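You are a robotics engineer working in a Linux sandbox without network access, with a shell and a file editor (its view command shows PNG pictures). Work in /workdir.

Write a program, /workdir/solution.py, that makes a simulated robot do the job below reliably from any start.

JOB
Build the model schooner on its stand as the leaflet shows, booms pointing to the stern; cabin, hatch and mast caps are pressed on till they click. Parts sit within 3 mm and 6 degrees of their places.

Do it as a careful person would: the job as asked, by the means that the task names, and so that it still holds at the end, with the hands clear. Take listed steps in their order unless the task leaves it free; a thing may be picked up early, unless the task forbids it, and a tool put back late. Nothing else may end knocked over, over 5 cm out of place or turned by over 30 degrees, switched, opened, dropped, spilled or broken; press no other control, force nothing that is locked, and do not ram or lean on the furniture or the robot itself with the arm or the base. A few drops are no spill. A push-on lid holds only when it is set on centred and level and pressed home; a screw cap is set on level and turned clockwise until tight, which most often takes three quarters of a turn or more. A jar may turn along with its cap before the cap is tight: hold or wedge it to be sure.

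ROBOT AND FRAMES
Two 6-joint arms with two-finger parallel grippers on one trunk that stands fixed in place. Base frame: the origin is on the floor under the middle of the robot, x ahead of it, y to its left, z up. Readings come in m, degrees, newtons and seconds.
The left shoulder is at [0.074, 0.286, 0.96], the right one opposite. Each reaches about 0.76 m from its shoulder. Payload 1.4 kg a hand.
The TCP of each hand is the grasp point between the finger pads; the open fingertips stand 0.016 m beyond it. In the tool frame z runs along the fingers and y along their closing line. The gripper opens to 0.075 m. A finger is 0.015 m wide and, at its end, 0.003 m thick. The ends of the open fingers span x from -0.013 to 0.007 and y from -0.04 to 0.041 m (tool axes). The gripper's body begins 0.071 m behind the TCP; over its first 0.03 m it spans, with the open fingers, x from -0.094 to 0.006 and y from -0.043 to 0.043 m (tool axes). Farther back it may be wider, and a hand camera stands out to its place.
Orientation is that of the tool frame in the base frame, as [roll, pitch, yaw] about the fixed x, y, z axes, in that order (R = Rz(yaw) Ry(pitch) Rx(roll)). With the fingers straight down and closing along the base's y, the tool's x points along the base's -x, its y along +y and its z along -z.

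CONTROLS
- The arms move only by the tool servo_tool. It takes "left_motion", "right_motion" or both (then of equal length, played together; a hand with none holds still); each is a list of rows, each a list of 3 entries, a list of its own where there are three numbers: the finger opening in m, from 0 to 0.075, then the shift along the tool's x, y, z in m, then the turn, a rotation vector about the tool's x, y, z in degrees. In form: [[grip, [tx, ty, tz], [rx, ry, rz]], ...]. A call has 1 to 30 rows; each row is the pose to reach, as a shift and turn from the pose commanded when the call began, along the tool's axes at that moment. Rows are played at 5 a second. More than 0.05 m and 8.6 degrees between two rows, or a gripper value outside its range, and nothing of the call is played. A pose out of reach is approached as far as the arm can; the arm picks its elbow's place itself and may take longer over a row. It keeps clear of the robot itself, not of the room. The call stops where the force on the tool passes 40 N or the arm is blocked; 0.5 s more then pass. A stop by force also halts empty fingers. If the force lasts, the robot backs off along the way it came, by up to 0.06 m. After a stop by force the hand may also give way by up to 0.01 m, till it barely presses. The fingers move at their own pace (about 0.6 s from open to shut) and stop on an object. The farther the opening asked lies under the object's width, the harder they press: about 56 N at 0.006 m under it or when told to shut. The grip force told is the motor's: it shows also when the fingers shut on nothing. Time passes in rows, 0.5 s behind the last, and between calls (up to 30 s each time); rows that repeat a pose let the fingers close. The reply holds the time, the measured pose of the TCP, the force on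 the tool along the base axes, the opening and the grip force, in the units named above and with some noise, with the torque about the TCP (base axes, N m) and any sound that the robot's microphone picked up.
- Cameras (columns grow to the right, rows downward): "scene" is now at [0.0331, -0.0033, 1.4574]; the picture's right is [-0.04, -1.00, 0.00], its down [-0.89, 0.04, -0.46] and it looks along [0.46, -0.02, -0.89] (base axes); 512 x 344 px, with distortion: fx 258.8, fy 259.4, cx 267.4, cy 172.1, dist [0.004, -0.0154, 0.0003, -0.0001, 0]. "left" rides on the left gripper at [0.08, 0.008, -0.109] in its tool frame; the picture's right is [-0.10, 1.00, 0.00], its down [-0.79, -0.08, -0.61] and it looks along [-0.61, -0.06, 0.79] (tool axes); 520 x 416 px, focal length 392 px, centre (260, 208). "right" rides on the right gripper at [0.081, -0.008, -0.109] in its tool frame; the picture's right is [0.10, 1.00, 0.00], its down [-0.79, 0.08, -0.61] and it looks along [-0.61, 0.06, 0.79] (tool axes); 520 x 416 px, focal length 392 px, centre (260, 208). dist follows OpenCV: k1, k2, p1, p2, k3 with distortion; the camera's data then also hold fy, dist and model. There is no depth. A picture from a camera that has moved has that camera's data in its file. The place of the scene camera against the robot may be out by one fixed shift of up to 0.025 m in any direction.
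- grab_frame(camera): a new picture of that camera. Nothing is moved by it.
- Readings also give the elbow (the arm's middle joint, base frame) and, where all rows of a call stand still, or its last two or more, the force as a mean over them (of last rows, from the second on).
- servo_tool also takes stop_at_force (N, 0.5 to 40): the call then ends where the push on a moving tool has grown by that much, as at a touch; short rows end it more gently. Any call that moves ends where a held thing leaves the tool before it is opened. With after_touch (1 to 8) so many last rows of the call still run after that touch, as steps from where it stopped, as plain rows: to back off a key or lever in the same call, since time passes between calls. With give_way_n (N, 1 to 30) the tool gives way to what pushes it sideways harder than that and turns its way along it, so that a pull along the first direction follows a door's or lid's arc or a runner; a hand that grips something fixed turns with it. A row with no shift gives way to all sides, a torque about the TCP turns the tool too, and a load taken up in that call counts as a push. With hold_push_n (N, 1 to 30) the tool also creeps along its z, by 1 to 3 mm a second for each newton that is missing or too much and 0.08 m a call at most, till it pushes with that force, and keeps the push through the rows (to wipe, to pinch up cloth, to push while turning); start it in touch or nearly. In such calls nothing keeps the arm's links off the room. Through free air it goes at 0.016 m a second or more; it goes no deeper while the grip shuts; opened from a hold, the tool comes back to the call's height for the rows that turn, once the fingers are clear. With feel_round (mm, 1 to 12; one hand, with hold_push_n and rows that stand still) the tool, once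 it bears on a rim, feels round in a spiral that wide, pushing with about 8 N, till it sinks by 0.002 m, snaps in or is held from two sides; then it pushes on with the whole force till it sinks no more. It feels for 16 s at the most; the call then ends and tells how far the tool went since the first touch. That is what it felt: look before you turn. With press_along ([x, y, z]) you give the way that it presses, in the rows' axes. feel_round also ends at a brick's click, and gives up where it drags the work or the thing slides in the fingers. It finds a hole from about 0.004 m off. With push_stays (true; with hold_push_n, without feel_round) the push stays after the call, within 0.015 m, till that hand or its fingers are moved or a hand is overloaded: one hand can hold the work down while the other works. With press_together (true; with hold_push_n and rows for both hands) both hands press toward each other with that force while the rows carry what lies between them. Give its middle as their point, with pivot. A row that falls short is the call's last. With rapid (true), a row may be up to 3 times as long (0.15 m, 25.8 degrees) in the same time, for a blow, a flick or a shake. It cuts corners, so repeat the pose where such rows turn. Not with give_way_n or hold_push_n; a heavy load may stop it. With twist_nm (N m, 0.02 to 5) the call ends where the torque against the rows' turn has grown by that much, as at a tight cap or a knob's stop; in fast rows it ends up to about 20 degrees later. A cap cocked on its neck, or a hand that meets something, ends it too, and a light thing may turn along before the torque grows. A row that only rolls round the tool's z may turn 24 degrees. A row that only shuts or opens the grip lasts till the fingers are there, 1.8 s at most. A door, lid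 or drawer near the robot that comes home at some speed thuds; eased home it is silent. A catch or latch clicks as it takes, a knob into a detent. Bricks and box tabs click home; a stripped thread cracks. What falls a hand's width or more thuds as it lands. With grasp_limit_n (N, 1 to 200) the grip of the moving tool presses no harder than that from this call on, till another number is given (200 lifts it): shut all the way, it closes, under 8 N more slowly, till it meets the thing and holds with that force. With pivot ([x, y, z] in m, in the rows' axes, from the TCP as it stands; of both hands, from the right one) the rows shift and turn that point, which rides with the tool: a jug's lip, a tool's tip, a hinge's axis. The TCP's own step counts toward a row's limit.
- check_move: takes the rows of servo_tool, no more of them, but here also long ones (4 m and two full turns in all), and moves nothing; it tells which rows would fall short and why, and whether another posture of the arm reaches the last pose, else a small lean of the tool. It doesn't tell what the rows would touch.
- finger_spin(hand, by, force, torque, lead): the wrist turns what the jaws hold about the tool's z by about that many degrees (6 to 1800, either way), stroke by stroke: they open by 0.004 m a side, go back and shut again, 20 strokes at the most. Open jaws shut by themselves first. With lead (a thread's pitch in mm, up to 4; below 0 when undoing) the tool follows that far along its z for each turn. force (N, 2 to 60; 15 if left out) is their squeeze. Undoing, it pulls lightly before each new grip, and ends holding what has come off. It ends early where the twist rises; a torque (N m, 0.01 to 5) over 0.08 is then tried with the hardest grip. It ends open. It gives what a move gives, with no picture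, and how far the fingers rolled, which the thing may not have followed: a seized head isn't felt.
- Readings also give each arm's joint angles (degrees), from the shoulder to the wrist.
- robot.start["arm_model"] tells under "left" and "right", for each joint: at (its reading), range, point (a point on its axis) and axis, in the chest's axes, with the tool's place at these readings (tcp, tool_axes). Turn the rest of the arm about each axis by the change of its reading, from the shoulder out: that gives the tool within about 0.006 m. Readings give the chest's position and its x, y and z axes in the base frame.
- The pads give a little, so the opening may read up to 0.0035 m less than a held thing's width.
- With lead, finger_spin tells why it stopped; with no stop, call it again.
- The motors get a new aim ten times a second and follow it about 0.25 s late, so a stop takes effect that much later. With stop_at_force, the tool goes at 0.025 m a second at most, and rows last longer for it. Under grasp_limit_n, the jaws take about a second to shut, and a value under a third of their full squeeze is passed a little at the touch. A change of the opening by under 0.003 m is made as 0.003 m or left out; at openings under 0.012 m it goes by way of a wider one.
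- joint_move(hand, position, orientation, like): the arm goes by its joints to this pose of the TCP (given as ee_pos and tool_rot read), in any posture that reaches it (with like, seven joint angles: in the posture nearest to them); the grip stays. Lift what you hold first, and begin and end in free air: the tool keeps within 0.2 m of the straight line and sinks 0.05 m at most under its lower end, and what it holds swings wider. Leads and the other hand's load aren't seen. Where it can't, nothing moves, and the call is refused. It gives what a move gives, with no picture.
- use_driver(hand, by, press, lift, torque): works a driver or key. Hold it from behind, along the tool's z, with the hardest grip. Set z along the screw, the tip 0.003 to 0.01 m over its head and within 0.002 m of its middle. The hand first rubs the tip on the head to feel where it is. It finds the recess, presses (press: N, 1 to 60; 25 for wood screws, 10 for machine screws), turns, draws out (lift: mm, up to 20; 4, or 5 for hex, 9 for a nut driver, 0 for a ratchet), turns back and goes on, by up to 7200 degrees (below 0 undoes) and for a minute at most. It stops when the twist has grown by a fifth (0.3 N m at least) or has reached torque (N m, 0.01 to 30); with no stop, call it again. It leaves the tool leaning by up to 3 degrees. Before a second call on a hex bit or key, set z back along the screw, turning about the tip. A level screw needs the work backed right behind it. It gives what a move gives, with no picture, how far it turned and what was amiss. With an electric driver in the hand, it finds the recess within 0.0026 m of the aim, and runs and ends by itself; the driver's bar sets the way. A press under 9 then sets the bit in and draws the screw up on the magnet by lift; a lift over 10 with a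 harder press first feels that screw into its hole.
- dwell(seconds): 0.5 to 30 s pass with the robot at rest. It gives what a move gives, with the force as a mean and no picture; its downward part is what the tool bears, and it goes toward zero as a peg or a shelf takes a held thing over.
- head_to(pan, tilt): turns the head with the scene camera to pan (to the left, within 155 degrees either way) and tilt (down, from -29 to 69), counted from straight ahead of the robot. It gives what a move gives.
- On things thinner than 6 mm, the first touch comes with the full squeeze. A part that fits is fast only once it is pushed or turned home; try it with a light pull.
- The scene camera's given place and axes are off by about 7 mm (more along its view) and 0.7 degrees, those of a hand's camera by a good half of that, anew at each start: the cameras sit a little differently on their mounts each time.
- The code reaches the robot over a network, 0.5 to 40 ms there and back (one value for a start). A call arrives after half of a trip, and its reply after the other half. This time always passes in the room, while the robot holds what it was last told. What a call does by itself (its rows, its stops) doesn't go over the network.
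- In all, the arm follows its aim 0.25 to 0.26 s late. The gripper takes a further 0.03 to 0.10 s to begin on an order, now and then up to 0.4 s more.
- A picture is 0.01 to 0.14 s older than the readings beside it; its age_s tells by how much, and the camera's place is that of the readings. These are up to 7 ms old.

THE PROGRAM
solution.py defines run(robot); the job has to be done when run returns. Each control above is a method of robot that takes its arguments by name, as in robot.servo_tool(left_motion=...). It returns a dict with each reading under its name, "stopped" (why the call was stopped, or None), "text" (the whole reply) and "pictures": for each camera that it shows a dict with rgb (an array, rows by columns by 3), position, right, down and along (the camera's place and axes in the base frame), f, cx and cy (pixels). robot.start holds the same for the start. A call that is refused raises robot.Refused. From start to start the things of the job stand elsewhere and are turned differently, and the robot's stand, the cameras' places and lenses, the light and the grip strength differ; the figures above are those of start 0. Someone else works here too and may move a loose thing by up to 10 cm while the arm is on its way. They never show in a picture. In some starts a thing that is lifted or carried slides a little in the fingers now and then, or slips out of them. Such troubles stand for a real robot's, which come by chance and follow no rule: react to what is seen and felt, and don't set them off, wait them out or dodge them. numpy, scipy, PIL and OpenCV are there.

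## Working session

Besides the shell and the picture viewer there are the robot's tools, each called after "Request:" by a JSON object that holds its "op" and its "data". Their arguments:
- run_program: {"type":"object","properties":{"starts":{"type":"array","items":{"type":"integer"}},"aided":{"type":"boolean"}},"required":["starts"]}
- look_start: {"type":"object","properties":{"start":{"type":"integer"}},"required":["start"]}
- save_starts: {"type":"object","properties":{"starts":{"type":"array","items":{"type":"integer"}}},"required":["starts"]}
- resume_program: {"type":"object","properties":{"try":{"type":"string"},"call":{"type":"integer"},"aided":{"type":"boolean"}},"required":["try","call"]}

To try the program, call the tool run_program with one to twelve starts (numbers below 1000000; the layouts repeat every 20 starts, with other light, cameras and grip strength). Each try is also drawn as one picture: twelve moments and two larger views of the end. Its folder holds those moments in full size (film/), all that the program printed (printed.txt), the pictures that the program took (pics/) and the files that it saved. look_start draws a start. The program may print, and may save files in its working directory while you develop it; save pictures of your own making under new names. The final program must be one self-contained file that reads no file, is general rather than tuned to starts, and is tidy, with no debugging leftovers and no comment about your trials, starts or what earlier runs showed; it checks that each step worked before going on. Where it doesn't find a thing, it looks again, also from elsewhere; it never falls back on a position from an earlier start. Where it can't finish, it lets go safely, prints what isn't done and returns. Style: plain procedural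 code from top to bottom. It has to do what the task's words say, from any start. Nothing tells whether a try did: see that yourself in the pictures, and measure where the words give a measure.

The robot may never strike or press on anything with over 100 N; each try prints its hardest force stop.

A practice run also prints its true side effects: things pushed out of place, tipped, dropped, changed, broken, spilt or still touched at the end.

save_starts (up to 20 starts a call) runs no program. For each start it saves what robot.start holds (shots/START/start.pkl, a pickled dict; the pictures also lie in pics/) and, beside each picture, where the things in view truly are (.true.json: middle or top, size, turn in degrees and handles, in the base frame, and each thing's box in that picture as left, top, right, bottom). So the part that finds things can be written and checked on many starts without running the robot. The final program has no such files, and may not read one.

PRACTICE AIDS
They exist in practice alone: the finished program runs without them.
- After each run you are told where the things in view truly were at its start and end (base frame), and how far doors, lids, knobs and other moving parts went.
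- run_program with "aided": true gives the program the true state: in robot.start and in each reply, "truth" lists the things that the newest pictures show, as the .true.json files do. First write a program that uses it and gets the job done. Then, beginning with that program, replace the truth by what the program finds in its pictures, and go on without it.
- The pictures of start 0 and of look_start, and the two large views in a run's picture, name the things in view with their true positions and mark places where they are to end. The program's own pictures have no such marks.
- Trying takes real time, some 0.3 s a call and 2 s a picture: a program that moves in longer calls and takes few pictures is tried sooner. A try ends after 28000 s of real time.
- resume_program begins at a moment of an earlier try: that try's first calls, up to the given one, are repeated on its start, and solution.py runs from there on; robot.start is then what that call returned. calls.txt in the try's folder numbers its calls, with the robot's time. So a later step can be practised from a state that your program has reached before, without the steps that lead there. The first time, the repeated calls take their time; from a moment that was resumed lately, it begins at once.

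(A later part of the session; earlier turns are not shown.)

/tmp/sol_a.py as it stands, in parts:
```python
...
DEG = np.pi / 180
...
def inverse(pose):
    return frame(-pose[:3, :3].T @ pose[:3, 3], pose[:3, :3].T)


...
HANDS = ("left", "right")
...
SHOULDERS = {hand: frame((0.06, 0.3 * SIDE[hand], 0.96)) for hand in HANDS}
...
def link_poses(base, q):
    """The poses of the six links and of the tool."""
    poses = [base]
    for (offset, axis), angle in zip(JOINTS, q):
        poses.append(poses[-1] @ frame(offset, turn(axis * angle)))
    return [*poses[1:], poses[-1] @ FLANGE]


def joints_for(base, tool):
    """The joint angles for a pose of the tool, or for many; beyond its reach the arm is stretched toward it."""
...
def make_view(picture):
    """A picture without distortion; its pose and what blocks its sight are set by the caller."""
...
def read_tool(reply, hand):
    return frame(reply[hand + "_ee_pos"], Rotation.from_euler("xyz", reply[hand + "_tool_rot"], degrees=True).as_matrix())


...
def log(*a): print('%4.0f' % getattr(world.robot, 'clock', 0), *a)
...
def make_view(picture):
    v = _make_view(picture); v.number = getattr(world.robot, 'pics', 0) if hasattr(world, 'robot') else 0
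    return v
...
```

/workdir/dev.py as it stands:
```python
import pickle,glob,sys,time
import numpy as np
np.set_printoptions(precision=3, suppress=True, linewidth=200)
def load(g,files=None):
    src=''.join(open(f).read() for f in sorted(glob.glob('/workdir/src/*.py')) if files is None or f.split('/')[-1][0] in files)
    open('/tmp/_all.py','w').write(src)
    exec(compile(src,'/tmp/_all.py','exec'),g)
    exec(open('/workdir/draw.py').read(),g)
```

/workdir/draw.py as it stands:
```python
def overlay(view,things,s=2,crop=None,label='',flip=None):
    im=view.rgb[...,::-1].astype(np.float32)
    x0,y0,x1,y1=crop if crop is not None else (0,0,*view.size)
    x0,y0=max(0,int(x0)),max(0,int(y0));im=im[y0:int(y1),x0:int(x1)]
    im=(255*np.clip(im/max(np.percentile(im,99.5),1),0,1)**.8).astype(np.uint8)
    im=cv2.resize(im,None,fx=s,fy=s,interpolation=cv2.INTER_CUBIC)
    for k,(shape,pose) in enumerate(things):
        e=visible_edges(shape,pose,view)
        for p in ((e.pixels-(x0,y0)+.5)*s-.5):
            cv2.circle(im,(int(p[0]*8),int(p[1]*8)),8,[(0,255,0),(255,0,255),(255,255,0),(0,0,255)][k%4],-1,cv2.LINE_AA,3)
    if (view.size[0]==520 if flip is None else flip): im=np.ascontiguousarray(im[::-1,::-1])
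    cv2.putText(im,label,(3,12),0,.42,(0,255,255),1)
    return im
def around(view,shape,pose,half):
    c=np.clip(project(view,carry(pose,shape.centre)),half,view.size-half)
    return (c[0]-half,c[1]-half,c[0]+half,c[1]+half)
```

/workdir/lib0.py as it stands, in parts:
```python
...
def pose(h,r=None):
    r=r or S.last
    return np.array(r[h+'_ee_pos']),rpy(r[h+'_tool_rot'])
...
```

Request:
{"op": "run_program", "data": {"starts": [112,113,114,115], "aided": true}}

```text
start 112: the program ran to its end; ended at 449 s after 182 calls; force stops 0; side effects: none; picture: runs/014_start112/film.png
truly, at the start (base frame, m): model stand middle [0.574, 0.119, 0.794], turned -47.0 degrees; black keel middle [0.291, 0.109, 0.746], turned -87.0 degrees; red hull plank middle [0.369, -0.006, 0.746], turned -87.0 degrees; yellow hull plank middle [0.499, 0.414, 0.746], turned 88.0 degrees; blue hull plank middle [0.413, 0.316, 0.746], turned -89.0 degrees; model deck middle [0.321, 0.426, 0.745], turned 87.0 degrees; model helm middle [0.49, -0.131, 0.747], turned -42.0 degrees; model cask middle [0.484, -0.489, 0.753], turned 70.0 degrees; model cask middle [0.377, -0.087, 0.765], turned 30.0 degrees; model bowsprit middle [0.461, -0.048, 0.746], turned 139.0 degrees; jib sail middle [0.579, -0.393, 0.815], turned -89.0 degrees; model mast middle [0.578, -0.257, 0.817], turned -89.0 degrees; model mast middle [0.579, -0.312, 0.817], turned -89.0 degrees; large gaff sail middle [0.537, -0.286, 0.817], turned -100.0 degrees; small gaff sail middle [0.515, -0.39, 0.813], turned -89.0 degrees; model cabin middle [0.33, -0.208, 0.757], turned -7.0 degrees
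truly, at the end (base frame, m): model stand middle [0.456, 0.008, 0.794], turned -84.0 degrees; black keel middle [0.455, 0.014, 0.774], turned -83.0 degrees; red hull plank middle [0.369, -0.006, 0.746], turned -87.0 degrees; white hull plank middle [0.733, 0.371, 0.746], turned -97.0 degrees; blue hull plank middle [0.413, 0.316, 0.746], turned -89.0 degrees; model deck middle [0.321, 0.426, 0.745], turned 87.0 degrees; model helm middle [0.302, -0.11, 0.747], turned 25.0 degrees; model cask middle [0.484, -0.489, 0.753], turned 70.0 degrees; model cask middle [0.377, -0.087, 0.765], turned 30.0 degrees; model bowsprit middle [0.569, 0.297, 0.746], turned 100.0 degrees; jib sail middle [0.579, -0.393, 0.815], turned -89.0 degrees; model mast middle [0.578, -0.257, 0.817], turned -89.0 degrees; model mast middle [0.579, -0.312, 0.817], turned -89.0 degrees; large gaff sail middle [0.537, -0.286, 0.817], turned -100.0 degrees; small gaff sail middle [0.515, -0.39, 0.813], turned -89.0 degrees; model cabin middle [0.33, -0.208, 0.757], turned -7.0 degrees
ion.py", line 2559, in fit_part
    if not is_seated(thing, place, eyes):
           ~~~~~~~~~^^^^^^^^^^^^^^^^^^^^
  File "solution.py", line 2530, in is_seated
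    earlier += [view.pose[:3, 3]] * shows(view, thing)
               ~~~~~~~~~~~~~~~~~~~^~~~~~~~~~~~~~~~~~~~
TypeError: can't multiply sequence by non-int of type 'numpy.bool'

END clock 449.3 pics 68 calls 183 real 772 cpu 125 fitted 0

start 113: the program ran to its end; ended at 542 s after 223 calls; force stops 0; side effects: none; picture: runs/014_start113/film.png
truly, at the start (base frame, m): model stand middle [0.502, -0.138, 0.794], turned -86.0 degrees; black keel middle [0.343, -0.077, 0.746], turned -72.0 degrees; red hull plank middle [0.543, 0.06, 0.746], turned -168.0 degrees; yellow hull plank middle [0.53, 0.279, 0.746], turned 95.0 degrees; blue hull plank middle [0.426, 0.322, 0.746], turned -91.0 degrees; model deck middle [0.325, 0.293, 0.745], turned -90.0 degrees; model helm middle [0.743, -0.242, 0.747], turned 170.0 degrees; model cask middle [0.425, -0.061, 0.753], turned -153.0 degrees; model cask middle [0.367, -0.09, 0.753], turned -83.0 degrees; model bowsprit middle [0.645, -0.135, 0.746], turned 67.0 degrees; jib sail middle [0.641, -0.412, 0.815], turned -85.0 degrees; model mast middle [0.63, -0.277, 0.817], turned -85.0 degrees; model mast middle [0.634, -0.332, 0.817], turned -85.0 degrees; large gaff sail middle [0.519, -0.33, 0.817], turned -98.0 degrees; small gaff sail middle [0.576, -0.414, 0.813], turned -85.0 degrees; model cabin middle [0.402, -0.284, 0.773], turned 129.0 degrees
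truly, at the end (base frame, m): model stand middle [0.449, 0.041, 0.794], turned -84.0 degrees; black keel middle [0.448, 0.046, 0.774], turned -84.0 degrees; red hull plank middle [0.568, 0.039, 0.746], turned 129.0 degrees; white hull plank middle [0.779, 0.361, 0.746], turned 149.0 degrees; yellow hull plank middle [0.534, 0.257, 0.746], turned 95.0 degrees; blue hull plank middle [0.426, 0.322, 0.746], turned -91.0 degrees; model deck middle [0.325, 0.293, 0.745], turned -90.0 degrees; model helm middle [0.743, -0.242, 0.747], turned 170.0 degrees; model cask middle [0.375, -0.344, 0.771], turned 7.0 degrees; model cask middle [0.394, -0.079, 0.747], turned -67.0 degrees; model bowsprit middle [0.645, -0.135, 0.746], turned 67.0 degrees; jib sail middle [0.641, -0.412, 0.815], turned -85.0 degrees; model mast middle [0.63, -0.277, 0.817], turned -85.0 degrees; model mast middle [0.634, -0.332, 0.817], turned -85.0 degrees; large gaff sail middle [0.519, -0.33, 0.817], turned -98.0 degrees; small gaff sail middle [0.576, -0.414, 0.813], turned -85.0 degrees
ion.py", line 2559, in fit_part
    if not is_seated(thing, place, eyes):
           ~~~~~~~~~^^^^^^^^^^^^^^^^^^^^
  File "solution.py", line 2530, in is_seated
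    earlier += [view.pose[:3, 3]] * shows(view, thing)
               ~~~~~~~~~~~~~~~~~~~^~~~~~~~~~~~~~~~~~~~
TypeError: can't multiply sequence by non-int of type 'numpy.bool'

END clock 541.6 pics 76 calls 224 real 900 cpu 162 fitted 0

start 114: the program ran to its end; ended at 538 s after 225 calls; force stops 0; side effects: none; picture: runs/014_start114/film.png
truly, at the start (base frame, m): model stand middle [0.54, 0.117, 0.794], turned 25.0 degrees; black keel middle [0.238, -0.056, 0.746], turned 79.0 degrees; red hull plank middle [0.335, -0.006, 0.746], turned -93.0 degrees; white hull plank middle [0.614, 0.344, 0.746], turned -68.0 degrees; yellow hull plank middle [0.443, 0.397, 0.746], turned -92.0 degrees; blue hull plank middle [0.35, 0.322, 0.746], turned -93.0 degrees; model deck middle [0.265, 0.327, 0.745], turned -96.0 degrees; model helm middle [0.307, -0.161, 0.747], turned 28.0 degrees; model cask middle [0.272, -0.422, 0.747], turned 148.0 degrees; model cask middle [0.615, -0.125, 0.753], turned -165.0 degrees; model bowsprit middle [0.566, -0.083, 0.746], turned 96.0 degrees; jib sail middle [0.491, -0.362, 0.815], turned -93.0 degrees; model mast middle [0.498, -0.226, 0.817], turned -93.0 degrees; large gaff sail middle [0.45, -0.25, 0.817], turned -72.0 degrees; small gaff sail middle [0.427, -0.355, 0.813], turned -93.0 degrees; model cabin middle [0.32, -0.274, 0.773], turned -128.0 degrees
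truly, at the end (base frame, m): model stand middle [0.428, 0.028, 0.794], turned -87.0 degrees; black keel middle [0.427, 0.033, 0.774], turned -87.0 degrees; red hull plank middle [0.335, -0.006, 0.746], turned -93.0 degrees; white hull plank middle [0.614, 0.344, 0.746], turned -68.0 degrees; yellow hull plank middle [0.443, 0.397, 0.746], turned -92.0 degrees; blue hull plank middle [0.35, 0.322, 0.746], turned -93.0 degrees; model deck middle [0.265, 0.327, 0.745], turned -96.0 degrees; model helm middle [0.307, -0.161, 0.747], turned 28.0 degrees; model cask middle [0.615, -0.125, 0.753], turned -165.0 degrees; model bowsprit middle [0.588, -0.081, 0.745], turned 105.0 degrees; jib sail middle [0.491, -0.362, 0.815], turned -93.0 degrees; model mast middle [0.498, -0.226, 0.817], turned -93.0 degrees; model mast middle [0.495, -0.281, 0.817], turned -93.0 degrees; large gaff sail middle [0.45, -0.25, 0.817], turned -72.0 degrees; small gaff sail middle [0.427, -0.355, 0.813], turned -93.0 degrees; model cabin middle [0.32, -0.274, 0.773], turned -128.0 degrees
ion.py", line 2559, in fit_part
    if not is_seated(thing, place, eyes):
           ~~~~~~~~~^^^^^^^^^^^^^^^^^^^^
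  File "solution.py", line 2530, in is_seated
    earlier += [view.pose[:3, 3]] * shows(view, thing)
               ~~~~~~~~~~~~~~~~~~~^~~~~~~~~~~~~~~~~~~~
TypeError: can't multiply sequence by non-int of type 'numpy.bool'

END clock 537.7 pics 82 calls 226 real 913 cpu 142 fitted 0

start 115: the program ran to its end; ended at 601 s after 217 calls; force stops 0; side effects: ms lift1 is still touched; picture: runs/014_start115/film.png
truly, at the start (base frame, m): model stand middle [0.569, 0.091, 0.794], turned -50.0 degrees; black keel middle [0.267, 0.123, 0.746], turned -79.0 degrees; red hull plank middle [0.385, 0.04, 0.746], turned -101.0 degrees; white hull plank middle [0.634, 0.382, 0.746], turned -94.0 degrees; yellow hull plank middle [0.513, 0.359, 0.746], turned -84.0 degrees; blue hull plank middle [0.378, 0.395, 0.746], turned -90.0 degrees; model deck middle [0.29, 0.41, 0.745], turned -93.0 degrees; model helm middle [0.38, 0.025, 0.759], turned 90.0 degrees; model cask middle [0.54, -0.075, 0.753], turned 65.0 degrees; model cask middle [0.242, -0.3, 0.753], turned 176.0 degrees; model bowsprit middle [0.632, -0.136, 0.746], turned 60.0 degrees; jib sail middle [0.538, -0.315, 0.815], turned -91.0 degrees; model mast middle [0.54, -0.179, 0.817], turned -91.0 degrees; model mast middle [0.539, -0.234, 0.817], turned -91.0 degrees; large gaff sail middle [0.501, -0.203, 0.817], turned -95.0 degrees; small gaff sail middle [0.473, -0.311, 0.813], turned -91.0 degrees
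truly, at the end (base frame, m): model stand middle [0.478, 0.064, 0.794], turned -106.0 degrees; black keel middle [0.267, 0.123, 0.746], turned -79.0 degrees; red hull plank middle [0.384, 0.174, 0.838], turned -132.0 degrees; white hull plank middle [0.634, 0.382, 0.746], turned -94.0 degrees; yellow hull plank middle [0.513, 0.359, 0.746], turned -84.0 degrees; blue hull plank middle [0.378, 0.395, 0.746], turned -90.0 degrees; model deck middle [0.29, 0.41, 0.745], turned -93.0 degrees; model helm middle [0.373, 0.163, 0.85], turned -4.0 degrees; model cask middle [0.54, -0.075, 0.753], turned 65.0 degrees; model cask middle [0.242, -0.3, 0.753], turned 176.0 degrees; model bowsprit middle [0.632, -0.136, 0.746], turned 60.0 degrees; jib sail middle [0.538, -0.315, 0.815], turned -91.0 degrees; model mast middle [0.54, -0.179, 0.817], turned -91.0 degrees; model mast middle [0.539, -0.234, 0.817], turned -91.0 degrees; large gaff sail middle [0.501, -0.203, 0.817], turned -95.0 degrees; small gaff sail middle [0.473, -0.311, 0.813], turned -91.0 degrees
[3 9 0]
 584   slipped red plank 0.66 0.9 [ 0.6  1.8 -0.  -0.   0.   0.3]
 584   #81 hover red pl 0.62/0.90/97 s0 n2 err [3 8 0]
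 586   grip miss [-2.1  1.5 -1. ]
 589   grip miss [ 0.5  0.6 -1.1]
 591   grip miss [0.5 0.4 1.2]
 593   width 41.6 of 42.7 moved [ 0.2 -0.8 -1.1]
 594   #82 lifted red pl 0.55/0.76/69 s1 n2 err [2 7 0]
LIMIT
END clock 601.5 pics 82 calls 218 real 993 cpu 198 fitted 0
```

```bash
cd /workdir; grep -v '^$' runs/014_start112/printed.txt | cut -c1-150 | head -150
```

```text
   4   mount left 0.65
   9   mount right 0.65
  10   scene stand 0.91
  10   scene red plank 1.13
  10   scene blue plank 1.06
  10   scene yellow plank 1.02
  10   scene tray 0.92
  10   scene deck 0.92
  10   scene keel 0.93
  10   scene leaflet 1.12
  10   scene white plank 0.96
  10   #3 scene n0
  32   #4 lock blue p 0.86/1.20/222 s2 n5 err [ 8 -4  0]
  40   #5 lock red pl 0.71/1.07/126 s2 n4 err [ 7 -3  0]
  46   #6 lock yellow 0.79/1.13/186 s1 n4 err [ 9 -7  0]
  55   #7 lock red pl 0.75/1.11/136 s2 n3 err [ 9 -4  0]
  60   #8 lock stand 0.67/0.97/366 s3 n5 err [ 9 -6  0]
  67   #9 lock blue p 0.81/1.18/180 s2 n4 err [10 -6  0]
  82   #10 survey n2
  84   #11 survey n3
  92   #12 survey n7
  94   #13 survey n6
  99   #14 survey n4
 101   #15 survey n3
 106   #16 survey n3 bad mast
 108   #17 survey n3
 110   #18 survey n3 bad mast
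 116   #19 survey n5
 122   #20 survey n4
 127   #21 survey n4
 169   inspect large gaff [ 523.5 -324.7  763.9] #22 #23 large gaff 0.67/0.96/88 large gaff 0.31/0.44/11
 189   inspect cabin [ 322.  -212.5  756.4] #24 #25 cabin 0.58/0.91/60 cabin 0.23/0.53/8
 201   inspect hatch [ 358.4 -352.2  764.2] #26 #27 hatch 0.51/0.87/44 hatch 0.51/0.86/43
 223   inspect bowsprit [470.  -57.5 748.8] #28 #29 bowsprit 0.79/1.13/91 bowsprit 0.31/0.62/23
 244   inspect cap [ 452.8 -265.7  764. ] #30 #31 cap 0.86/1.11/33 cap 0.40/0.70/12
 255   inspect cap [ 440.4 -362.   764.1] #32 #33 cap 0.84/1.08/31 cap 0.42/0.66/11
 268   inspect cask [ 484.8 -487.9  748.7] #34 #35 cask 0.69/0.96/24 cask 0.25/0.45/1
 277   inspect cask [368.9 -81.6 760.8] #36 #37 cask 0.70/0.94/25 cask 0.22/0.40/-1
 291   inspect helm [ 487.5 -127.1  748.4] #38 #39 helm 0.43/0.67/20 helm 0.35/0.58/11
 291 THINGS missing [] off ('stand', array([10, -5,  0])) ('red pl', array([10, -3,  0])) ('blue p', array([11, -5,  0])) ('yellow', array([11, -6,  0
 291 site [449.    4.8] -84 5.0
 291 bowsprit left legs 1 value 3.9 width 10.1 tilt 25 to [561.8 278.7 749.1]
 303   #40 hover bowspr 0.68/1.04/99 s4 n6 err [ 9 -5  0]
 306   #41 hover bowspr 0.70/1.05/96 s1 n6 err [10 -5  0]
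 309   grip miss [-0.5  0.7  0.1]
 310   width 9.0 of 10.1 moved [ 1.5 -1.8 -1.2]
 312   #42 lifted bowspr 0.67/0.99/74 s1 n7 err [10 -5  1]
 318   #43 over bowspr 0.61/0.90/74 s2 n8 err [10 -5  1]
 322   put [ 2.1  0.4  0.3 -0.1 -0.3  0. ]
 326   #44 put down bowspr 0.72/1.06/86 s0 n6 err [ 9 -4  0]
 326 helm right legs 1 value 4.0 width 10.8 tilt 1 to [ 295.9 -101.1  748.4]
 336   #45 hover helm 0.38/0.64/76 s3 n4 err [10 -2  1]
 338   #46 hover helm 0.25/0.49/76 s4 n4 err [11 -2  1]
 341   grip miss [ 1.1 -0.9 -0.3]
 344   grip miss [-0.6 -0.8 -0.5]
 345   width 10.5 of 10.8 moved [ 0.8 -0.  -0.7]
 346   slipped helm 0.27 0.67 [ 8.2  0.2 -0.3  1.3 -3.4 -0.9]
 346   #47 lifted helm 0.40/0.67/70 s6 n4 err [10 -3  0]
 351   #48 over helm 0.46/0.72/70 s0 n3 err [10 -2  1]
 355   put [-0.3 -0.2 -0.4 -0.1  0.1 -0. ]
 359   #49 put down helm 0.47/0.73/77 s1 n3 err [ 9 -2  0]
 359 stand left legs 1 value 3.1 width 5.5 tilt 27 to [449.    4.8 740. ]
 371   #50 hover stand 0.56/0.87/156 s8 n7 err [ 9 -2  0]
 374   #51 hover stand 0.56/0.85/158 s1 n7 err [ 9 -2  0]
 377   grip miss [-0.1 -0.6 -0.2]
 378   width 5.1 of 5.5 moved [ 0.2 -0.4  0.2]
 381   #52 lifted stand 0.53/0.83/140 s0 n7 err [ 8 -3  0]
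 384   #53 over stand 0.57/0.83/139 s2 n7 err [ 8 -3 -1]
 390   put [-0.8  0.8  0.6  0.2  0.1  0.1]
 394   #54 put down stand 0.67/0.94/154 s7 n11 err [ 9 -4  0]
 394 keel left legs 1 value 3.7 width 25.9 tilt 19 to [448.    6.4 767.6]
 399   #55 hover keel 0.46/0.81/66 s4 n7 err [ 8 -2  0]
 402   #56 hover keel 0.46/0.82/66 s6 n6 err [ 8 -2  0]
 405   grip miss [ 1.8 -0.8  1.6]
 407   grip miss [ 0.1 -0.1 -0.2]
 408   width 24.6 of 25.9 moved [ 0.4 -0.5  0.2]
 410   #57 lifted keel 0.50/0.82/61 s2 n5 err [ 9 -2  0]
 413   #58 over keel 0.45/0.76/61 s0 stand 0.76/1.04/61 s4 n12 err [ 8 -1  1]
 419   slipped stand 0.96 1.01 [-0.5 -0.7  0.2  0.   0.  -0. ]
 419   #59 right keel 0.59/0.82/107 s12 stand 0.71/1.01/310 s1 n8 bad tray err [ 7 -2  0]
 419   seen [-0.8 -1.4 19.6 -0.8 -1.  19.8]
 421   run in 0.8 5.0
 424   run in 1.6 6.3
 424   slipped stand 0.88 0.98 [ 0.2  0.8  0.3 -0.1  0.  -0. ]
 424   #60 right keel 0.59/0.81/103 s4 stand 0.70/1.00/310 s0 n7 bad tray err [ 8 -1  0]
 424   #61 left keel 0.42/0.74/62 s0 stand 0.73/0.98/71 s5 n13 err [ 8 -1  0]
 424   seen [-1.1  1.5  6.1 -1.1  1.1  6.2]
 426   run in 2.1 6.2
 429   run in 0.8 5.0
 429   slipped stand 0.88 0.97 [ 0.1  0.9  0.1 -0.1 -0.  -0. ]
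 429   #62 right keel 0.64/0.86/102 s0 stand 0.70/1.00/308 s7 n7 err [ 8 -2  0]
 429   #63 left keel 0.43/0.74/62 s0 stand 0.69/0.97/70 s4 n11 err [ 8 -2  0]
 429   seen [ 1.1 -1.9  5.   1.1 -1.7  5. ]
 432   run in 1.5 5.4
 434   run in 1.2 5.6
 434   slipped keel 0.74 0.81 [-0.   0.   0.6 -0.2 -0.8 -0. ]
 434   #64 right keel 0.64/0.86/102 s1 stand 0.70/0.99/310 s8 n7 err [ 8 -1  1]
 434   #65 left keel 0.51/0.81/62 s0 stand 0.70/0.98/72 s2 n11 err [ 8 -1  1]
 434   seen [-0.2 -1.1  4.6 -0.2 -0.7  3.8]
 437   peck 0 0 [-0.2  0.6 -7.7 -0.2  0.1 -7.8]
 437   #66 right keel 0.62/0.83/98 s5 stand 0.72/1.02/291 s1 n7 err [ 8 -2  1]
 437   #67 left keel 0.41/0.74/61 s0 stand 0.72/0.98/73 s3 n12 err [ 8 -2  1]
 437   seen [-0.2 -0.1 -7.6 -0.2 -0.4 -7.2]
 440   down 0 [-0.3 -0.5 46.8 -0.3 -0.3 47.2]
 442   down 0 [-0.6 -0.5 20.6 -0.6 -0.5 20.6]
 445   down 0 [-1.  -0.2  0.  -1.  -0.5  0.3]
 449   #68 check keel 0.64/0.89/121 s1 stand 0.69/0.94/178 s2 n7 err [ 9 -1  0]
CRASH Traceback (most recent call last):
  File "solution.py", line 2681, in run
    try: _run(lg)
         ~~~~^^^^
  File "solution.py", line 2611, in run
    persist(fit_part, seat)
    ~~~~~~~^^^^^^^^^^^^^^^^
  File "solution.py", line 2588, in persist
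    return step(*arguments)
  File "solution.py", line 2559, in fit_part
    if not is_seated(thing, place, eyes):
           ~~~~~~~~~^^^^^^^^^^^^^^^^^^^^
  File "solution.py", line 2530, in is_seated
    earlier += [view.pose[:3, 3]] * shows(view, thing)
               ~~~~~~~~~~~~~~~~~~~^~~~~~~~~~~~~~~~~~~~
TypeError: can't multiply sequence by non-int of type 'numpy.bool'
END clock 449.3 pics 68 calls 183 real 772 cpu 125 fitted 0
```

```bash
cd /workdir; cat /tmp/f0.txt /tmp/f1.txt | grep -E "===|END|Trouble|Not done|Error|CRASH|site" | uniq -c | cut -c1-110
```

```text
      1 === layout 0
      1    8 site [439.1 -39.9] -101 3.4
      1 Trouble: there is no way to move the deck
     10 Trouble: there is no way to move the bowsprit
      1 Not done: bowsprit, port cask, starboard cask, main mast, foremast, jib, small gaff, large gaff, main 
      1 END clock 505.999999999984 pics 125 calls 223 real 170 cpu 114 fitted 9
      1 === layout 1
      1    8 site [422.6   4.1] -94 4.5
     10 Trouble: there is no way to move the blue plank
      1 Not done: keel, red plank, white plank, yellow plank, blue plank, deck, cabin, hatch, helm, bowsprit, 
      1 END clock 248.49999999999594 pics 50 calls 134 real 42 cpu 146 fitted 0
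      1 === layout 2
      1    8 site [490.7  24.9] -82 5.4
      2 Trouble: there is no way to move the helm
      1 END clock 602.7999999999998 pics 142 calls 259 real 150 cpu 197 fitted 10
      1 === layout 3
      1    8 site [460. 170.] -81 8.5
      1 Trouble: there is no way to move the white plank
      1 Trouble: there is no way to move the bowsprit
      1 END clock 601.7000000000003 pics 136 calls 252 real 103 cpu 246 fitted 9
      1 === layout 4
      1    8 site [474.9 -33.7] -79 4.8
     10 Trouble: there is no way to move the white plank
      1 Not done: white plank, yellow plank, blue plank, deck, cabin, hatch, helm, bowsprit, port cask, starbo
      1 END clock 372.3999999999902 pics 52 calls 167 real 79 cpu 286 fitted 2
      1 === layout 5
      1    8 site [466.  -12.5] -99 3.9
     10 Trouble: there is no way to move the white plank
      1 Not done: white plank, yellow plank, blue plank, deck, cabin, hatch, helm, bowsprit, port cask, starbo
      1 END clock 391.39999999998923 pics 52 calls 169 real 42 cpu 314 fitted 2
      1 === layout 6
      1    8 site [436.2  84.4] -110 7.6
      8 Trouble: there is no way to move the stand
      4 Trouble: there is no way to move the white plank
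      1 END clock 601.0000000000002 pics 87 calls 255 real 60 cpu 361 fitted 3
      1 === layout 7
      1    8 site [427.1  51.5] -105 3.6
      1 Trouble: there is no way to move the hatch
      1 END clock 604.8000000000003 pics 138 calls 259 real 62 cpu 410 fitted 9
      1 === layout 8
      1    8 site [448.4 129.5] -73 8.2
      1 Trouble: there is no way to move the bowsprit
      1 END clock 604.7000000000008 pics 141 calls 264 real 66 cpu 455 fitted 9
      1 === layout 9
      1    8 site [448.5   6.7] -85 5.0
      1 Trouble: there is no way to move the white plank
      3 Trouble: there is no way to move the helm
      1 END clock 600.8999999999997 pics 127 calls 256 real 89 cpu 533 fitted 8
      1 === layout 10
      1    8 site [422.6   4.1] -94 6.0
     10 Trouble: there is no way to move the white plank
      1 Not done: white plank, yellow plank, blue plank, deck, cabin, hatch, helm, bowsprit, port cask, starbo
      1 END clock 412.599999999988 pics 57 calls 179 real 49 cpu 48 fitted 2
      1 === layout 11
      1    7 site [523.3 292.2] -163 25.0
      1 Trouble: there is no way to move the bowsprit
      1 END clock 600.3999999999995 pics 149 calls 257 real 85 cpu 88 fitted 11
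      1 === layout 12
      1    8 site [460.2  37.5] -85 5.5
      1 END clock 600.8999999999996 pics 152 calls 266 real 54 cpu 128 fitted 11
      1 === layout 13
      1    8 site [448.5   6.7] -85 6.5
     10 Trouble: there is no way to move the helm
      1 Not done: helm, bowsprit, port cask, starboard cask, main mast, foremast, jib, small gaff, large gaff,
      1 END clock 420.4999999999879 pics 103 calls 184 real 251 cpu 233 fitted 8
      1 === layout 14
      1    8 site [429.9  18.8] -89 1.7
      1 Trouble: there is no way to move the white plank
      1 Trouble: there is no way to move the bowsprit
      1 END clock 600.8000000000002 pics 147 calls 263 real 92 cpu 281 fitted 10
      1 === layout 15
      1    8 site [493.5  86.9] -101 4.9
     10 Trouble: there is no way to move the white plank
      1 Not done: white plank, yellow plank, blue plank, deck, cabin, hatch, helm, bowsprit, port cask, starbo
      1 END clock 391.79999999998915 pics 52 calls 169 real 70 cpu 325 fitted 2
      1 === layout 16
      1    8 site [424.8  34.6] -100 4.7
      4 Trouble: there is no way to move the bowsprit
      1 END clock 604.5000000000007 pics 132 calls 266 real 82 cpu 390 fitted 9
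      1 === layout 17
      1    8 site [433.1  34.1] -91 4.8
      1 Trouble: there is no way to move the stand
      1 END clock 603.6000000000006 pics 136 calls 255 real 55 cpu 429 fitted 9
      1 === layout 18
      1    8 site [426.6 -17. ] -89 4.6
      1 Trouble: there is no way to move the stand
      5 Trouble: there is no way to move the white plank
      1 END clock 602.6999999999998 pics 125 calls 264 real 49 cpu 465 fitted 8
      1 === layout 19
      1    8 site [429.9  18.8] -89 1.7
      1 END clock 600.3999999999997 pics 143 calls 263 real 43 cpu 501 fitted 10
```

```bash
cd /workdir; for s in 113 114 115; do echo == $s; grep -v '^$' runs/014_start$s/printed.txt | grep -vE "scene|survey|lock|mount|hover|grip miss|#.*(left|right) |lifted|over|File|  \^|~~" | cut -c1-135 | head -62; done
```

```text
== 113
 168   inspect large gaff [ 505.4 -370.6  763.7] #22 #23 large gaff 0.70/1.01/103 large gaff 0.25/0.40/1
 185   inspect cabin [ 393.3 -283.8  764.1] #24 #25 cabin 0.66/1.02/81 cabin 0.66/1.01/81
 204   inspect hatch [ 473.9 -420.9  763.3] #26 #27 hatch 0.55/0.89/47 hatch 0.55/0.89/47
 225   inspect bowsprit [ 626.7 -152.3  749.1] #28 #29 bowsprit 0.73/1.05/81 bowsprit 0.34/0.63/27
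 238   inspect cap [ 430.6 -357.   764. ] #30 #31 cap 0.77/1.05/28 cap 0.37/0.68/11
 249   inspect cap [ 470.1 -333.7  764. ] #32 #33 cap 0.80/1.04/29 cap 0.42/0.66/11
 263   inspect cask [411.5 -59.  748.8] #34 #35 cask 0.75/1.02/27 cask 0.27/0.48/3
 276   inspect cask [356.9 -87.8 749. ] #36 #37 cask 0.74/0.93/24 cask 0.33/0.51/5
 295   inspect helm [ 729.4 -240.   748.4] #38 #39 helm 0.40/0.67/18 helm 0.28/0.48/5
 295 THINGS missing [] off ('stand', array([11, -5,  0])) ('red pl', array([18, -6,  0])) ('blue p', array([23, -2,  0])) ('yellow', ar
 295 site [435.7  37.7] -82 6.6
 311   #40 touch red pl 0.60/0.95/87 s4 n3 err [18 -6  0]
 319   touched [0.2 1.5 1.4]
 325   dragged [-89.5   1.3   0.7] [-90.   0.   0.]
Trouble: there is no way to move the red plank
 327 TROUBLE
 336   #41 confirm red pl 0.54/0.91/154 s1 n14 err [18 -3  0]
 336 yellow plank left legs 1 value 4.6 width 56.3 tilt 11 to [512.2 262.7 740. ]
 352   width 54.8 of 56.3 moved [-0.3  0.3 -0.1]
 359   put [ 0.4  0.2 -0.1  0.2 -0.1 -0.1]
 362   #46 put down yellow 0.81/1.09/98 s1 n2 err [21 -5  0]
Trouble: there is no way to move the red plank
 362 TROUBLE
 362 red plank left legs 1 value 5.3 width 42.7 tilt 23 to [548.5  46.3 740. ]
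 380   width 41.6 of 42.7 moved [-1.3  0.5 -0.7]
 386   slipped stand 0.58 0.71 [ 0.6 -2.4  0.  -0.1  0.  -0. ]
 390   put [-1.7  2.  -0.4  0.7  0.3 -0. ]
 394   #51 put down red pl 0.73/1.08/79 s2 n5 err [17 -6  0]
 394 cask right legs 1 value 6.3 width 13.7 tilt 37 to [ 370.9 -348.3  771.5]
 425   width 12.4 of 13.7 moved [-0.7 -0.1  3.6]
 441   put [-1.7 -0.8 -0.2 -0.3  0.5  0.2]
 445   #56 put down cask 0.59/0.85/31 s3 n7 err [ 6 -1 -1]
 445 stand right legs 1 value 3.1 width 5.5 tilt 23 to [435.7  37.7 740. ]
 463   width 5.2 of 5.5 moved [-0.4 -0.5 -0.2]
 474   put [-4.1 -1.   0.3 -0.3  0.7 -0.1]
 478   #61 put down stand 0.58/0.88/202 s2 n6 err [16 -1  0]
 478 keel left legs 1 value 3.8 width 25.9 tilt 14 to [433.4  36.3 767.2]
 489   slipped keel 0.31 0.86 [ 5.1  4.5 -0.   0.   0.  -0.2]
 500   width 24.4 of 25.9 moved [ 0.1  0.8 -0.4]
 511   seen [ 0.2  0.6 13.1  0.2  0.6 13.3]
 513   run in 1.7 3.7
 516   run in 0.3 8.4
 516   slipped keel 0.84 0.91 [ 0.9  0.2 -2.2 -0.1 -0.1  0. ]
 516   slipped keel 0.68 0.75 [ 1.1  0.  -0.5 -0.  -0.2  0. ]
 516   seen [-2.9  1.7 10.1 -2.9  1.6  9.8]
 518   run in 0.6 5.3
 518   seen [-0.3 -1.1  4.7 -0.3 -1.1  4.9]
 521   run in 0.6 5.7
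 524   run in 0.4 7.1
 524   seen [0.5 0.  7.2 0.5 0.  7.1]
 527   peck 0 0 [-0.1  1.1 -5.5 -0.1  1.2 -5.4]
 527   seen [ 0.   0.4 -6.1  0.   0.5 -6.1]
 530   down 0 [-1.3  0.6 50.2 -1.3  0.3 50.6]
 532   down 0 [-0.4 -0.4 25.3 -0.4 -0.3 25.5]
 535   down 0 [-1.   0.5  0.7 -1.   0.3  1.2]
 536   down 0 [-0.1 -0.2  0.5 -0.1 -0.2  0.8]
 538   down 1 [-0.7 -0.3 -0.3 -0.7 -0.3 -0.1]
 542   #75 check keel unseen stand 0.68/0.92/59 s0 n6 err [16 -1  0]
 542   slipped stand 0.96 1.02 [-0.3  0.6  0.  -0.   0.1 -0. ]
 542   #76 check keel 0.44/0.79/59 s4 stand 0.76/1.02/159 s1 n5 err [16 -2  3]
CRASH Traceback (most recent call last):
    try: _run(lg)
== 114
 146   inspect large gaff [ 456.7 -286.1  764.1] #22 #23 large gaff 0.67/0.97/94 large gaff 0.29/0.42/6
 163   inspect cabin [ 313.3 -269.   763.9] #24 #25 cabin 0.62/0.98/79 cabin 0.62/0.97/79
 175   inspect hatch [ 356.1 -374.4  763.3] #26 #27 hatch 0.50/0.85/41 hatch 0.49/0.84/39
 192   inspect bowsprit [ 563.1 -101.8  749.6] #28 #29 bowsprit 0.68/1.02/69 bowsprit 0.29/0.55/22
 211   inspect cap [ 254.3 -300.2  763.8] #30 #31 cap 0.79/1.06/29 cap 0.36/0.66/13
 221   inspect cap [ 366.6 -289.4  764. ] #32 #33 cap 0.82/1.09/30 cap 0.40/0.69/13
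 235   inspect cask [ 609.8 -122.   748.7] #34 #35 cask 0.67/0.91/25 cask 0.44/0.66/11
 249   inspect cask [ 263.7 -413.8  746.9] #36 #37 cask 0.39/0.65/12 cask 0.41/0.56/5
 263   inspect helm [ 301.5 -149.3  748.4] #38 #39 helm 0.44/0.70/21 helm 0.37/0.59/13
 263 THINGS missing [] off ('stand', array([ 4, -5,  0])) ('red pl', array([ 5, -4,  0])) ('blue p', array([ 4, -7,  0])) ('yellow', ar
 263 site [427.3  20.9] -88 1.7
 263 stand left legs 1 value 3.1 width 5.5 tilt 12 to [427.3  20.9 740. ]
 277   slipped stand 0.78 0.84 [-1.1  1.6 -0.  -0.   0.1 -0.1]
 289   width 5.4 of 5.5 moved [-3.  -2.7 -1.8]
 298   slipped stand 0.69 0.93 [-0.3 -0.1  0.3  0.1 -1.8 -0.1]
 304   put [-3.2  3.6  0.3  0.6  0.6  0.1]
 308   #44 put down stand 0.62/0.92/155 s2 n7 bad large  err [ 5 -7  0]
 308 keel right legs 1 value 8.1 width 24.9 tilt 29 to [423.8  24.7 767.3]
 330   width 22.2 of 24.9 moved [ 0.4  0.2 -0.7]
 343   slipped keel 0.59 0.89 [-0.2 -0.7  0.8  0.7 -0.2 -0.8]
 347   seen [ 1.7  0.4 11.4  1.7 -0.5  9.4]
 350   run in 0.7 5.7
 352   run in 1.2 5.8
 352   seen [-0.4 -1.7  5.9 -0.4 -2.1  6. ]
Trouble: the stand isn't where it was
 352 TROUBLE
 365   #52 confirm stand BAD 0.03/0.14/339 s2 n14 err [ 38 -75   0]
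 370   #53 confirm stand BAD 0.09/0.18/356 s0 n9 err [ 38 -75   0]
 399   inspect stand [456.2 -42.4 741.3] #56 #57 stand 0.61/0.90/135 stand 0.41/0.62/58
 399 THINGS missing [] off ('red pl', array([ 6, -5,  0])) ('blue p', array([ 5, -7,  0])) ('yellow', array([ 4, -6,  0])) ('deck', arr
 412   slipped keel 0.8 0.89 [ 1.3  0.1  0.4 -0.1  1.6  0.3]
 418   put [ 2.7  0.8 -0.5  0.2 -0.6 -0.1]
 422   #59 put down keel 0.52/0.88/61 s2 n3 bad bowspr err [ 6 -4  0]
 422 stand right legs 1 value 3.0 width 5.5 tilt 9 to [423.7  24.7 740.3]
 438   width 5.4 of 5.5 moved [ 0. -0. -3.]
 448   put [-0.1  0.3  0.4 -0.   0.1 -0. ]
 454   #64 put down stand 0.55/0.86/206 s2 n7 err [ 5 -5  0]
 454 keel left legs 1 value 3.8 width 25.9 tilt 14 to [422.9  26.2 767.5]
 470   width 24.3 of 25.9 moved [ 0.8 -0.6  0.2]
 474   slipped stand 0.84 0.95 [-0.3  1.7  0.  -0.  -0.   0.2]
 480   seen [ 0.6  2.1 14.2  0.6  2.3 14.3]
 483   run in 1.4 4.2
 485   run in 0.7 8.7
 485   slipped stand 0.84 0.92 [-0.1  1.1  0.1 -0.1 -0.   0. ]
 485   seen [1.9 0.4 9.6 1.9 0.7 9.6]
 488   run in 2.8 8.5
 490   run in 1.4 5.0
 490   seen [-4.3  1.3  3.5 -4.3  0.4  3.9]
 493   run in 2.3 5.6
 496   run in 0.3 4.4
 496   slipped stand 0.85 0.92 [ 0.   1.   0.1 -0.1 -0.   0.1]
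 496   seen [ 1.9 -0.9  4.8  1.9 -0.2  5.2]
 499   peck 0 0 [ 2.1  0.2 -1.4  2.1  0.2 -1.9]
 501   peck 0 2.5 [ 1.6  0.3 -2.2  1.6  0.4 -2.8]
 501   slipped keel 0.64 0.81 [-1.1  0.2  0.  -0.3  1.  -0. ]
 501   slipped stand 0.94 1.01 [ 0.   1.   0.1 -0.1 -0.  -0.1]
 501   seen [ 3.  -1.3 -1.2  3.  -0.8 -0.8]
 505   run in 1.0 7.7
 508   run in 1.1 7.0
 510   run in 0.8 5.9
 512   run in 0.2 7.2
 515   peck 1 0 [ 1.  -0.2 -1.6  1.  -0.3 -2.1]
== 115
 162   inspect deck [294.6 403.4 740. ] #22 #23 deck 0.74/1.08/152 deck 0.37/0.71/52
 203   inspect large gaff [ 493.2 -255.   763.4] #24 #25 large gaff 0.67/0.93/90 large gaff 0.33/0.50/14
 217   inspect cabin [ 259.1 -131.2  740.1] #26 #27 cabin 0.58/0.93/67 cabin 0.58/0.92/66
 227   inspect hatch [ 347.2 -334.3  763.6] #28 #29 hatch 0.30/0.47/7 hatch 0.30/0.47/5
Trouble: the right arm didn't get where it was sent
 239 TROUBLE
 378   inspect hatch [ 434.5 -324.7  764.2] #51 #52 hatch 0.62/0.95/48 hatch 0.64/0.96/47
 402   inspect bowsprit [ 615.9 -165.5  749. ] #53 #54 bowsprit 0.77/1.09/79 bowsprit 0.59/0.88/54
 418   inspect cap [ 355.6 -238.6  763.8] #55 #56 cap 0.82/1.10/31 cap 0.51/0.80/17
 430   inspect cap [ 411.5 -229.1  764.2] #57 #58 cap 0.90/1.14/35 cap 0.50/0.75/12
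 443   inspect cask [535.7 -85.2 748.8] #59 #60 cask 0.74/1.01/27 cask 0.24/0.39/1
 456   inspect cask [ 235.3 -307.6  749.1] #61 #62 cask 0.55/0.83/13 cask 0.25/0.50/3
 469   inspect helm [370.4  20.1 757.6] #63 #64 helm 0.45/0.69/20 helm 0.34/0.46/7
 469 THINGS missing [] off ('stand', array([ 3, 10,  0])) ('red pl', array([4, 9, 0])) ('blue p', array([1, 8, 0])) ('yellow', array([ 
 469 site [475.9  48.6] -106 4.8
 469 stand left legs 1 value 3.1 width 5.5 tilt 27 to [475.9  48.6 740. ]
 481   slipped stand 0.82 0.88 [-0.3  1.6  0.  -0.   0.1 -0.1]
 488   width 5.3 of 5.5 moved [ 0.2  1.3 -0.7]
 500   put [-3.7  0.7  0.4  0.2  0.6 -0.1]
 504   #69 put down stand 0.70/0.94/161 s4 n10 err [4 9 0]
 504 red plank left legs 1 value 4.4 width 42.7 tilt 26 to [371.1 127.5 740. ]
 520   slipped red plank 0.81 0.88 [ 0.3 -0.3 -0.  -0.   0.   0.3]
 528   width 41.6 of 42.7 moved [ 0.9 -0.2  0.1]
 537   put [ 1.  -1.5  1.1 -0.5  0.   0.2]
 541   #74 put down red pl 0.62/0.90/93 s2 n2 err [ 5 10  0]
Trouble: there is no way to move the helm
 541 TROUBLE
 541 red plank left legs 1 value 4.8 width 42.7 tilt 11 to [412.6 169.2 740. ]
 556   width 41.6 of 42.7 moved [-0.7  0.1 -0.7]
 570   put [-0.3  2.6  0.3  0.4  0.   0.1]
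 574   #79 put down red pl 0.62/0.91/97 s0 n2 err [3 9 0]
Trouble: there is no way to move the helm
 574 TROUBLE
 574 red plank left legs 1 value 4.5 width 42.7 tilt 11 to [387.8 157.2 740. ]
 584   slipped red plank 0.66 0.9 [ 0.6  1.8 -0.  -0.   0.   0.3]
 593   width 41.6 of 42.7 moved [ 0.2 -0.8 -1.1]
LIMIT
```

```bash
cd /workdir; cat > jl.py <<'EOF'
"""jl.py RUN t0 t1 hand: joint readings and aims per call"""
import dev;dev.load(globals());from dev import *
L=pickle.load(open('runs/'+sys.argv[1]+'/log.pkl','rb'));t0,t1=map(float,sys.argv[2:4]);h=sys.argv[4]
np.set_printoptions(precision=2,suppress=True,linewidth=200,sign=' ')
last=None;t=0
for k,l in enumerate(L[1:-1],1):
    r=l['reply'];t=r.get('clock',t)
    if t0<=t<=t1:
        if h+'_ee_pos' not in r: print(k,l['call'],l['kw'],list(r)[:8]);continue
        T=read_tool(r,h);q=joints_for(SHOULDERS[h],T);aim=joints_for(SHOULDERS[h],L[k+1]['command'][h])
        print(k,'%.1f'%t,l['call'][:5],len(l['kw'].get(h+'_motion',[])),T[:3,3]*1000,'q',q/DEG,'lag',(aim-q)/DEG,r['stopped'] or '')
EOF
python jl.py 014_start114 478 500 left; python jl.py 014_start115 232 245 right
```

```text
186 480.1 servo 0 [ 426.8   29.   889.3] q [-35.7   37.62 -15.71  55.74 -13.67  51.11] lag [-0.21 -1.33  0.78 -0.47  0.08 -0.24] 
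187 grab_frame {'camera': 'right'} ['stopped', 'text', 'taken', 'truth']
188 482.8 servo 9 [ 423.4   30.1  878.8] q [-35.97  37.24 -12.68  53.08 -13.27  50.94] lag [-0.11  0.27  0.34 -0.41 -0.4  -0.38] 
189 485.1 servo 9 [ 424.5   29.   883.8] q [-35.98  36.5  -12.51  52.76 -13.34  50.9 ] lag [-0.12  0.77  0.25 -0.3  -0.38 -0.49] 
190 grab_frame {'camera': 'right'} ['stopped', 'text', 'taken', 'truth']
191 grab_frame {'camera': 'left'} ['stopped', 'text', 'taken', 'truth']
192 488.1 servo 9 [ 424.8   30.1  881.9] q [-35.76  36.76 -12.53  52.76 -13.53  50.7 ] lag [-0.14  0.56  0.64 -0.56 -0.36 -0.24] 
193 490.4 servo 9 [ 425.5   34.5  877.9] q [-35.31  36.92 -11.92  52.46 -13.38  50.67] lag [-0.15  0.5   0.32 -0.39 -0.53 -0.15] 
194 grab_frame {'camera': 'right'} ['stopped', 'text', 'taken', 'truth']
195 grab_frame {'camera': 'left'} ['stopped', 'text', 'taken', 'truth']
196 493.3 servo 9 [ 425.9   30.3  880.3] q [-35.69  37.22 -12.94  52.94 -13.45  50.82] lag [-0.09  0.4   0.62 -0.46 -0.59 -0.26] 
197 495.6 servo 9 [ 424.1   28.6  879. ] q [-35.98  37.41 -12.98  53.06 -13.55  51.08] lag [-0.03  0.16  0.64 -0.55 -0.56 -0.49] 
198 grab_frame {'camera': 'right'} ['stopped', 'text', 'taken', 'truth']
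199 grab_frame {'camera': 'left'} ['stopped', 'text', 'taken', 'truth']
200 498.9 servo 11 [ 425.5   29.7  872.6] q [-35.52  37.53 -11.64  51.25 -14.17  50.76] lag [ 0.1   0.62  1.81 -1.9  -0.08 -0.3 ] 
65 239.2 servo 23 [ 573.5 -103.6  833.5] q [ 25.06  68.92 -59.05  65.11 -23.64  42.32] lag [-0.48 -1.11  3.68 -2.25 -0.26 -0.13] 
```

```bash
cd /workdir; cat > t40.py <<'EOF'
import dev;dev.load(globals());from dev import *
np.set_printoptions(precision=2,suppress=True,linewidth=200,sign=' ')
for run in ('014_start114','014_start113','014_start112'):
    S=pickle.load(open(f'runs/{run}/shots.pkl','rb'))
    for a,b in zip(S,S[1:]):
        if a['what']=='right' and b['what']=='left':
            A,B=a['arms']['left'],b['arms']['left'];Ta,Tb=link_poses(*A[:2])[6],link_poses(*B[:2])[6]
            k=lambda s,n:[p for m,p,_ in s['things'] if m==n][0]
            print(run[-3:],a['n'],(B[1]-A[1])/DEG,(Tb-Ta)[:3,3]*1000,'keel in hand',((inverse(Tb)@k(b,'keel'))-(inverse(Ta)@k(a,'keel')))[:3,3]*1000,'stand',(k(b,'stand')-k(a,'stand'))[:3,3]*1000)
L=pickle.load(open('runs/014_start114/log.pkl','rb'));print(L[190]['reply']['text'],L[190]['reply']['taken']);print(L[189]['reply']['text'])
EOF
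python t40.py
```

```text
114 70 [ 0.  0.  0.  0.  0.  0.] [ 0.  0.  0.] keel in hand [ 0.  0.  0.] stand [ 0.  0.  0.]
114 72 [ 0.  0.  0.  0.  0.  0.] [ 0.  0.  0.] keel in hand [ 0.  0.  0.] stand [ 0.  0.  0.]
114 74 [ 0.  0.  0.  0.  0.  0.] [ 0.  0.  0.] keel in hand [ 0.  0.  0.] stand [ 0.  0.  0.]
114 76 [ 0.  0.  0.  0.  0.  0.] [ 0.  0.  0.] keel in hand [ 0.  0.  0.] stand [ 0.  0.  0.]
114 78 [ 0.  0.  0.  0.  0.  0.] [ 0.  0.  0.] keel in hand [ 0.  0.  0.] stand [ 0.  0.  0.]
114 80 [ 0.  0.  0.  0.  0.  0.] [ 0.  0.  0.] keel in hand [ 0.  0.  0.] stand [ 0.  0.  0.]
113 67 [ 0.  0.  0.  0.  0.  0.] [ 0.  0.  0.] keel in hand [ 0.  0.  0.] stand [ 0.  0.  0.]
113 69 [ 0.  0.  0.  0.  0.  0.] [ 0.  0.  0.] keel in hand [ 0.  0.  0.] stand [ 0.  0.  0.]
113 71 [ 0.  0.  0.  0.  0.  0.] [ 0.  0.  0.] keel in hand [ 0.  0.  0.] stand [ 0.  0.  0.]
113 73 [ 0.  0.  0.  0.  0.  0.] [ 0.  0.  0.] keel in hand [ 0.  0.  0.] stand [ 0.  0.  0.]
112 60 [ 0.  0.  0.  0.  0.  0.] [ 0.  0.  0.] keel in hand [ 0.  0.  0.] stand [ 0.  0.  0.]
112 62 [ 0.  0.  0.  0.  0.  0.] [ 0.  0.  0.] keel in hand [ 0.  0.  0.] stand [ 0.  0.  0.]
112 64 [ 0.  0.  0.  0.  0.  0.] [ 0.  0.  0.] keel in hand [ 0.  0.  0.] stand [ 0.  0.  0.]
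112 66 [ 0.  0.  0.  0.  0.  0.] [ 0.  0.  0.] keel in hand [ 0.  0.  0.] stand [ 0.  0.  0.]
taken 
clock: 485.1
left_ee_pos: [0.4245, 0.029, 0.8838]
left_tool_rot: [177.8, 18.6, 91.2]
left_force: [0.7, 0.3, 0.9]
left_wrist_torque: [0.01, 0.0, 0.01]
left_width: 0.0243
left_grasp_force: 50.1
left_joint angles: [36.0, 36.5, 0.0, 77.4, 52.8, 76.7, -50.8]
left_elbow: [0.2032, 0.1959, 1.172]
right_ee_pos: [0.2506, -0.0009, 0.9362]
right_tool_rot: [-144.2, 37.5, -116.3]
right_force: [0.2, -1.9, -0.7]
right_wrist_torque: [-0.05, 0.04, -0.01]
right_width: 0.075
right_grasp_force: 0.0
right_joint angles: [74.6, 3.9, 0.0, 120.7, 25.2, 131.9, 11.6]
right_elbow: [0.0699, -0.2641, 1.2229]
left joints allow a turn about the tool's z of: [60.0, -170.0]
chest position: [-0.0001, 0.0002, 0.96]
chest axes: [[1.0, 0.0, 0.0], [0.0, 1.0, 0.0], [0.0, 0.0, 1.0]]
head pan, tilt: [0.0, 62.0]
```

```bash
cd /workdir; cat > t41.py <<'EOF'
import dev;dev.load(globals());from dev import *
np.set_printoptions(precision=2,suppress=True,linewidth=200,sign=' ')
L=pickle.load(open('runs/011_start102/log.pkl','rb'));s=L[0]['reply']
given={h:inverse(read_tool(s,h))@make_view(s['pictures'][h]).pose for h in HANDS};n=0
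for k,l in enumerate(L[1:],1):
    r=l['reply']
    if l['call']=='grab_frame':
        h=l['kw']['camera']
        if h=='scene' or not 140<last['clock']<260: continue
        T=make_view(r['pictures'][h]).pose@inverse(given[h]);T0=read_tool(last,h)
        print(k,h[0],last['clock'],(T-T0)[:3,3]*1000,(joints_for(SHOULDERS[h],T)-joints_for(SHOULDERS[h],T0))/DEG,r['pictures'][h].get('age_s'))
    else: last=r
print(list(r.get('pictures',{}).get('left',{})))
EOF
python t41.py
```

```text
76 l 144.2 [ 0.11  0.22  0.16] [ 0.03 -0.19  0.3  -0.25  0.01  0.02] 0.037
79 r 154.7 [-0.05  0.14 -0.28] [-0.07  0.01 -0.04  0.09  0.23 -0.02] 0.016
83 l 161.2 [ 0.21  0.62  0.3 ] [ 0.06 -0.12  0.15 -0.07  0.02  0.14] 0.018
84 r 161.2 [-0.06  0.15 -0.28] [-0.07  0.01 -0.04  0.09  0.23 -0.02] 0.046
88 l 167.9 [-0.15  0.16  0.29] [ 0.01 -0.27  0.42 -0.31  0.   -0.03] 0.038
89 r 167.9 [-0.06  0.15 -0.28] [-0.07  0.01 -0.04  0.09  0.23 -0.02] 0.033
93 l 174.6 [ 0.02  0.11  0.15] [ 0.01 -0.13  0.2  -0.16  0.   -0.01] 0.028
94 r 174.6 [-0.06  0.15 -0.28] [-0.07  0.01 -0.04  0.09  0.23 -0.02] 0.046
99 l 182.1 [-0.08  0.24 -0.04] [ 0.02 -0.17  0.32 -0.22 -0.    0.07] 0.022
100 r 182.1 [-0.06  0.15 -0.28] [-0.07  0.01 -0.04  0.09  0.23 -0.02] 0.017
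104 l 188.8 [ 0.15  0.37 -0.07] [ 0.02 -0.22  0.41 -0.34  0.07  0.01] 0.042
105 r 188.8 [-0.06  0.15 -0.28] [-0.07  0.01 -0.04  0.09  0.23 -0.02] 0.017
113 l 201.2 [-0.04  0.   -0.01] [-0.03 -0.13  0.24 -0.23  0.07 -0.03] 0.021
114 r 201.2 [-0.06  0.15 -0.28] [-0.07  0.01 -0.04  0.09  0.23 -0.02] 0.036
119 r 223.1 [ 0.17 -0.27 -0.17] [-0.03  0.15 -0.21  0.15 -0.04  0.  ] 0.032
121 r 225.4 [-0.08 -0.43  0.07] [-0.01  0.02 -0.01  0.09 -0.06 -0.02] 0.033
131 r 235.6 [ 0.19 -0.13 -0.09] [-0.04  0.16 -0.28  0.19  0.01  0.03] 0.024
134 r 246.1 [-0.28  0.12  0.1 ] [ 0.03 -0.46  0.89 -0.57  0.    0.06] 0.028
137 l 255.3 [ 0.04  0.21 -0.22] [-0.04  0.09  0.03 -0.13  0.16  0.01] 0.039
[]
```

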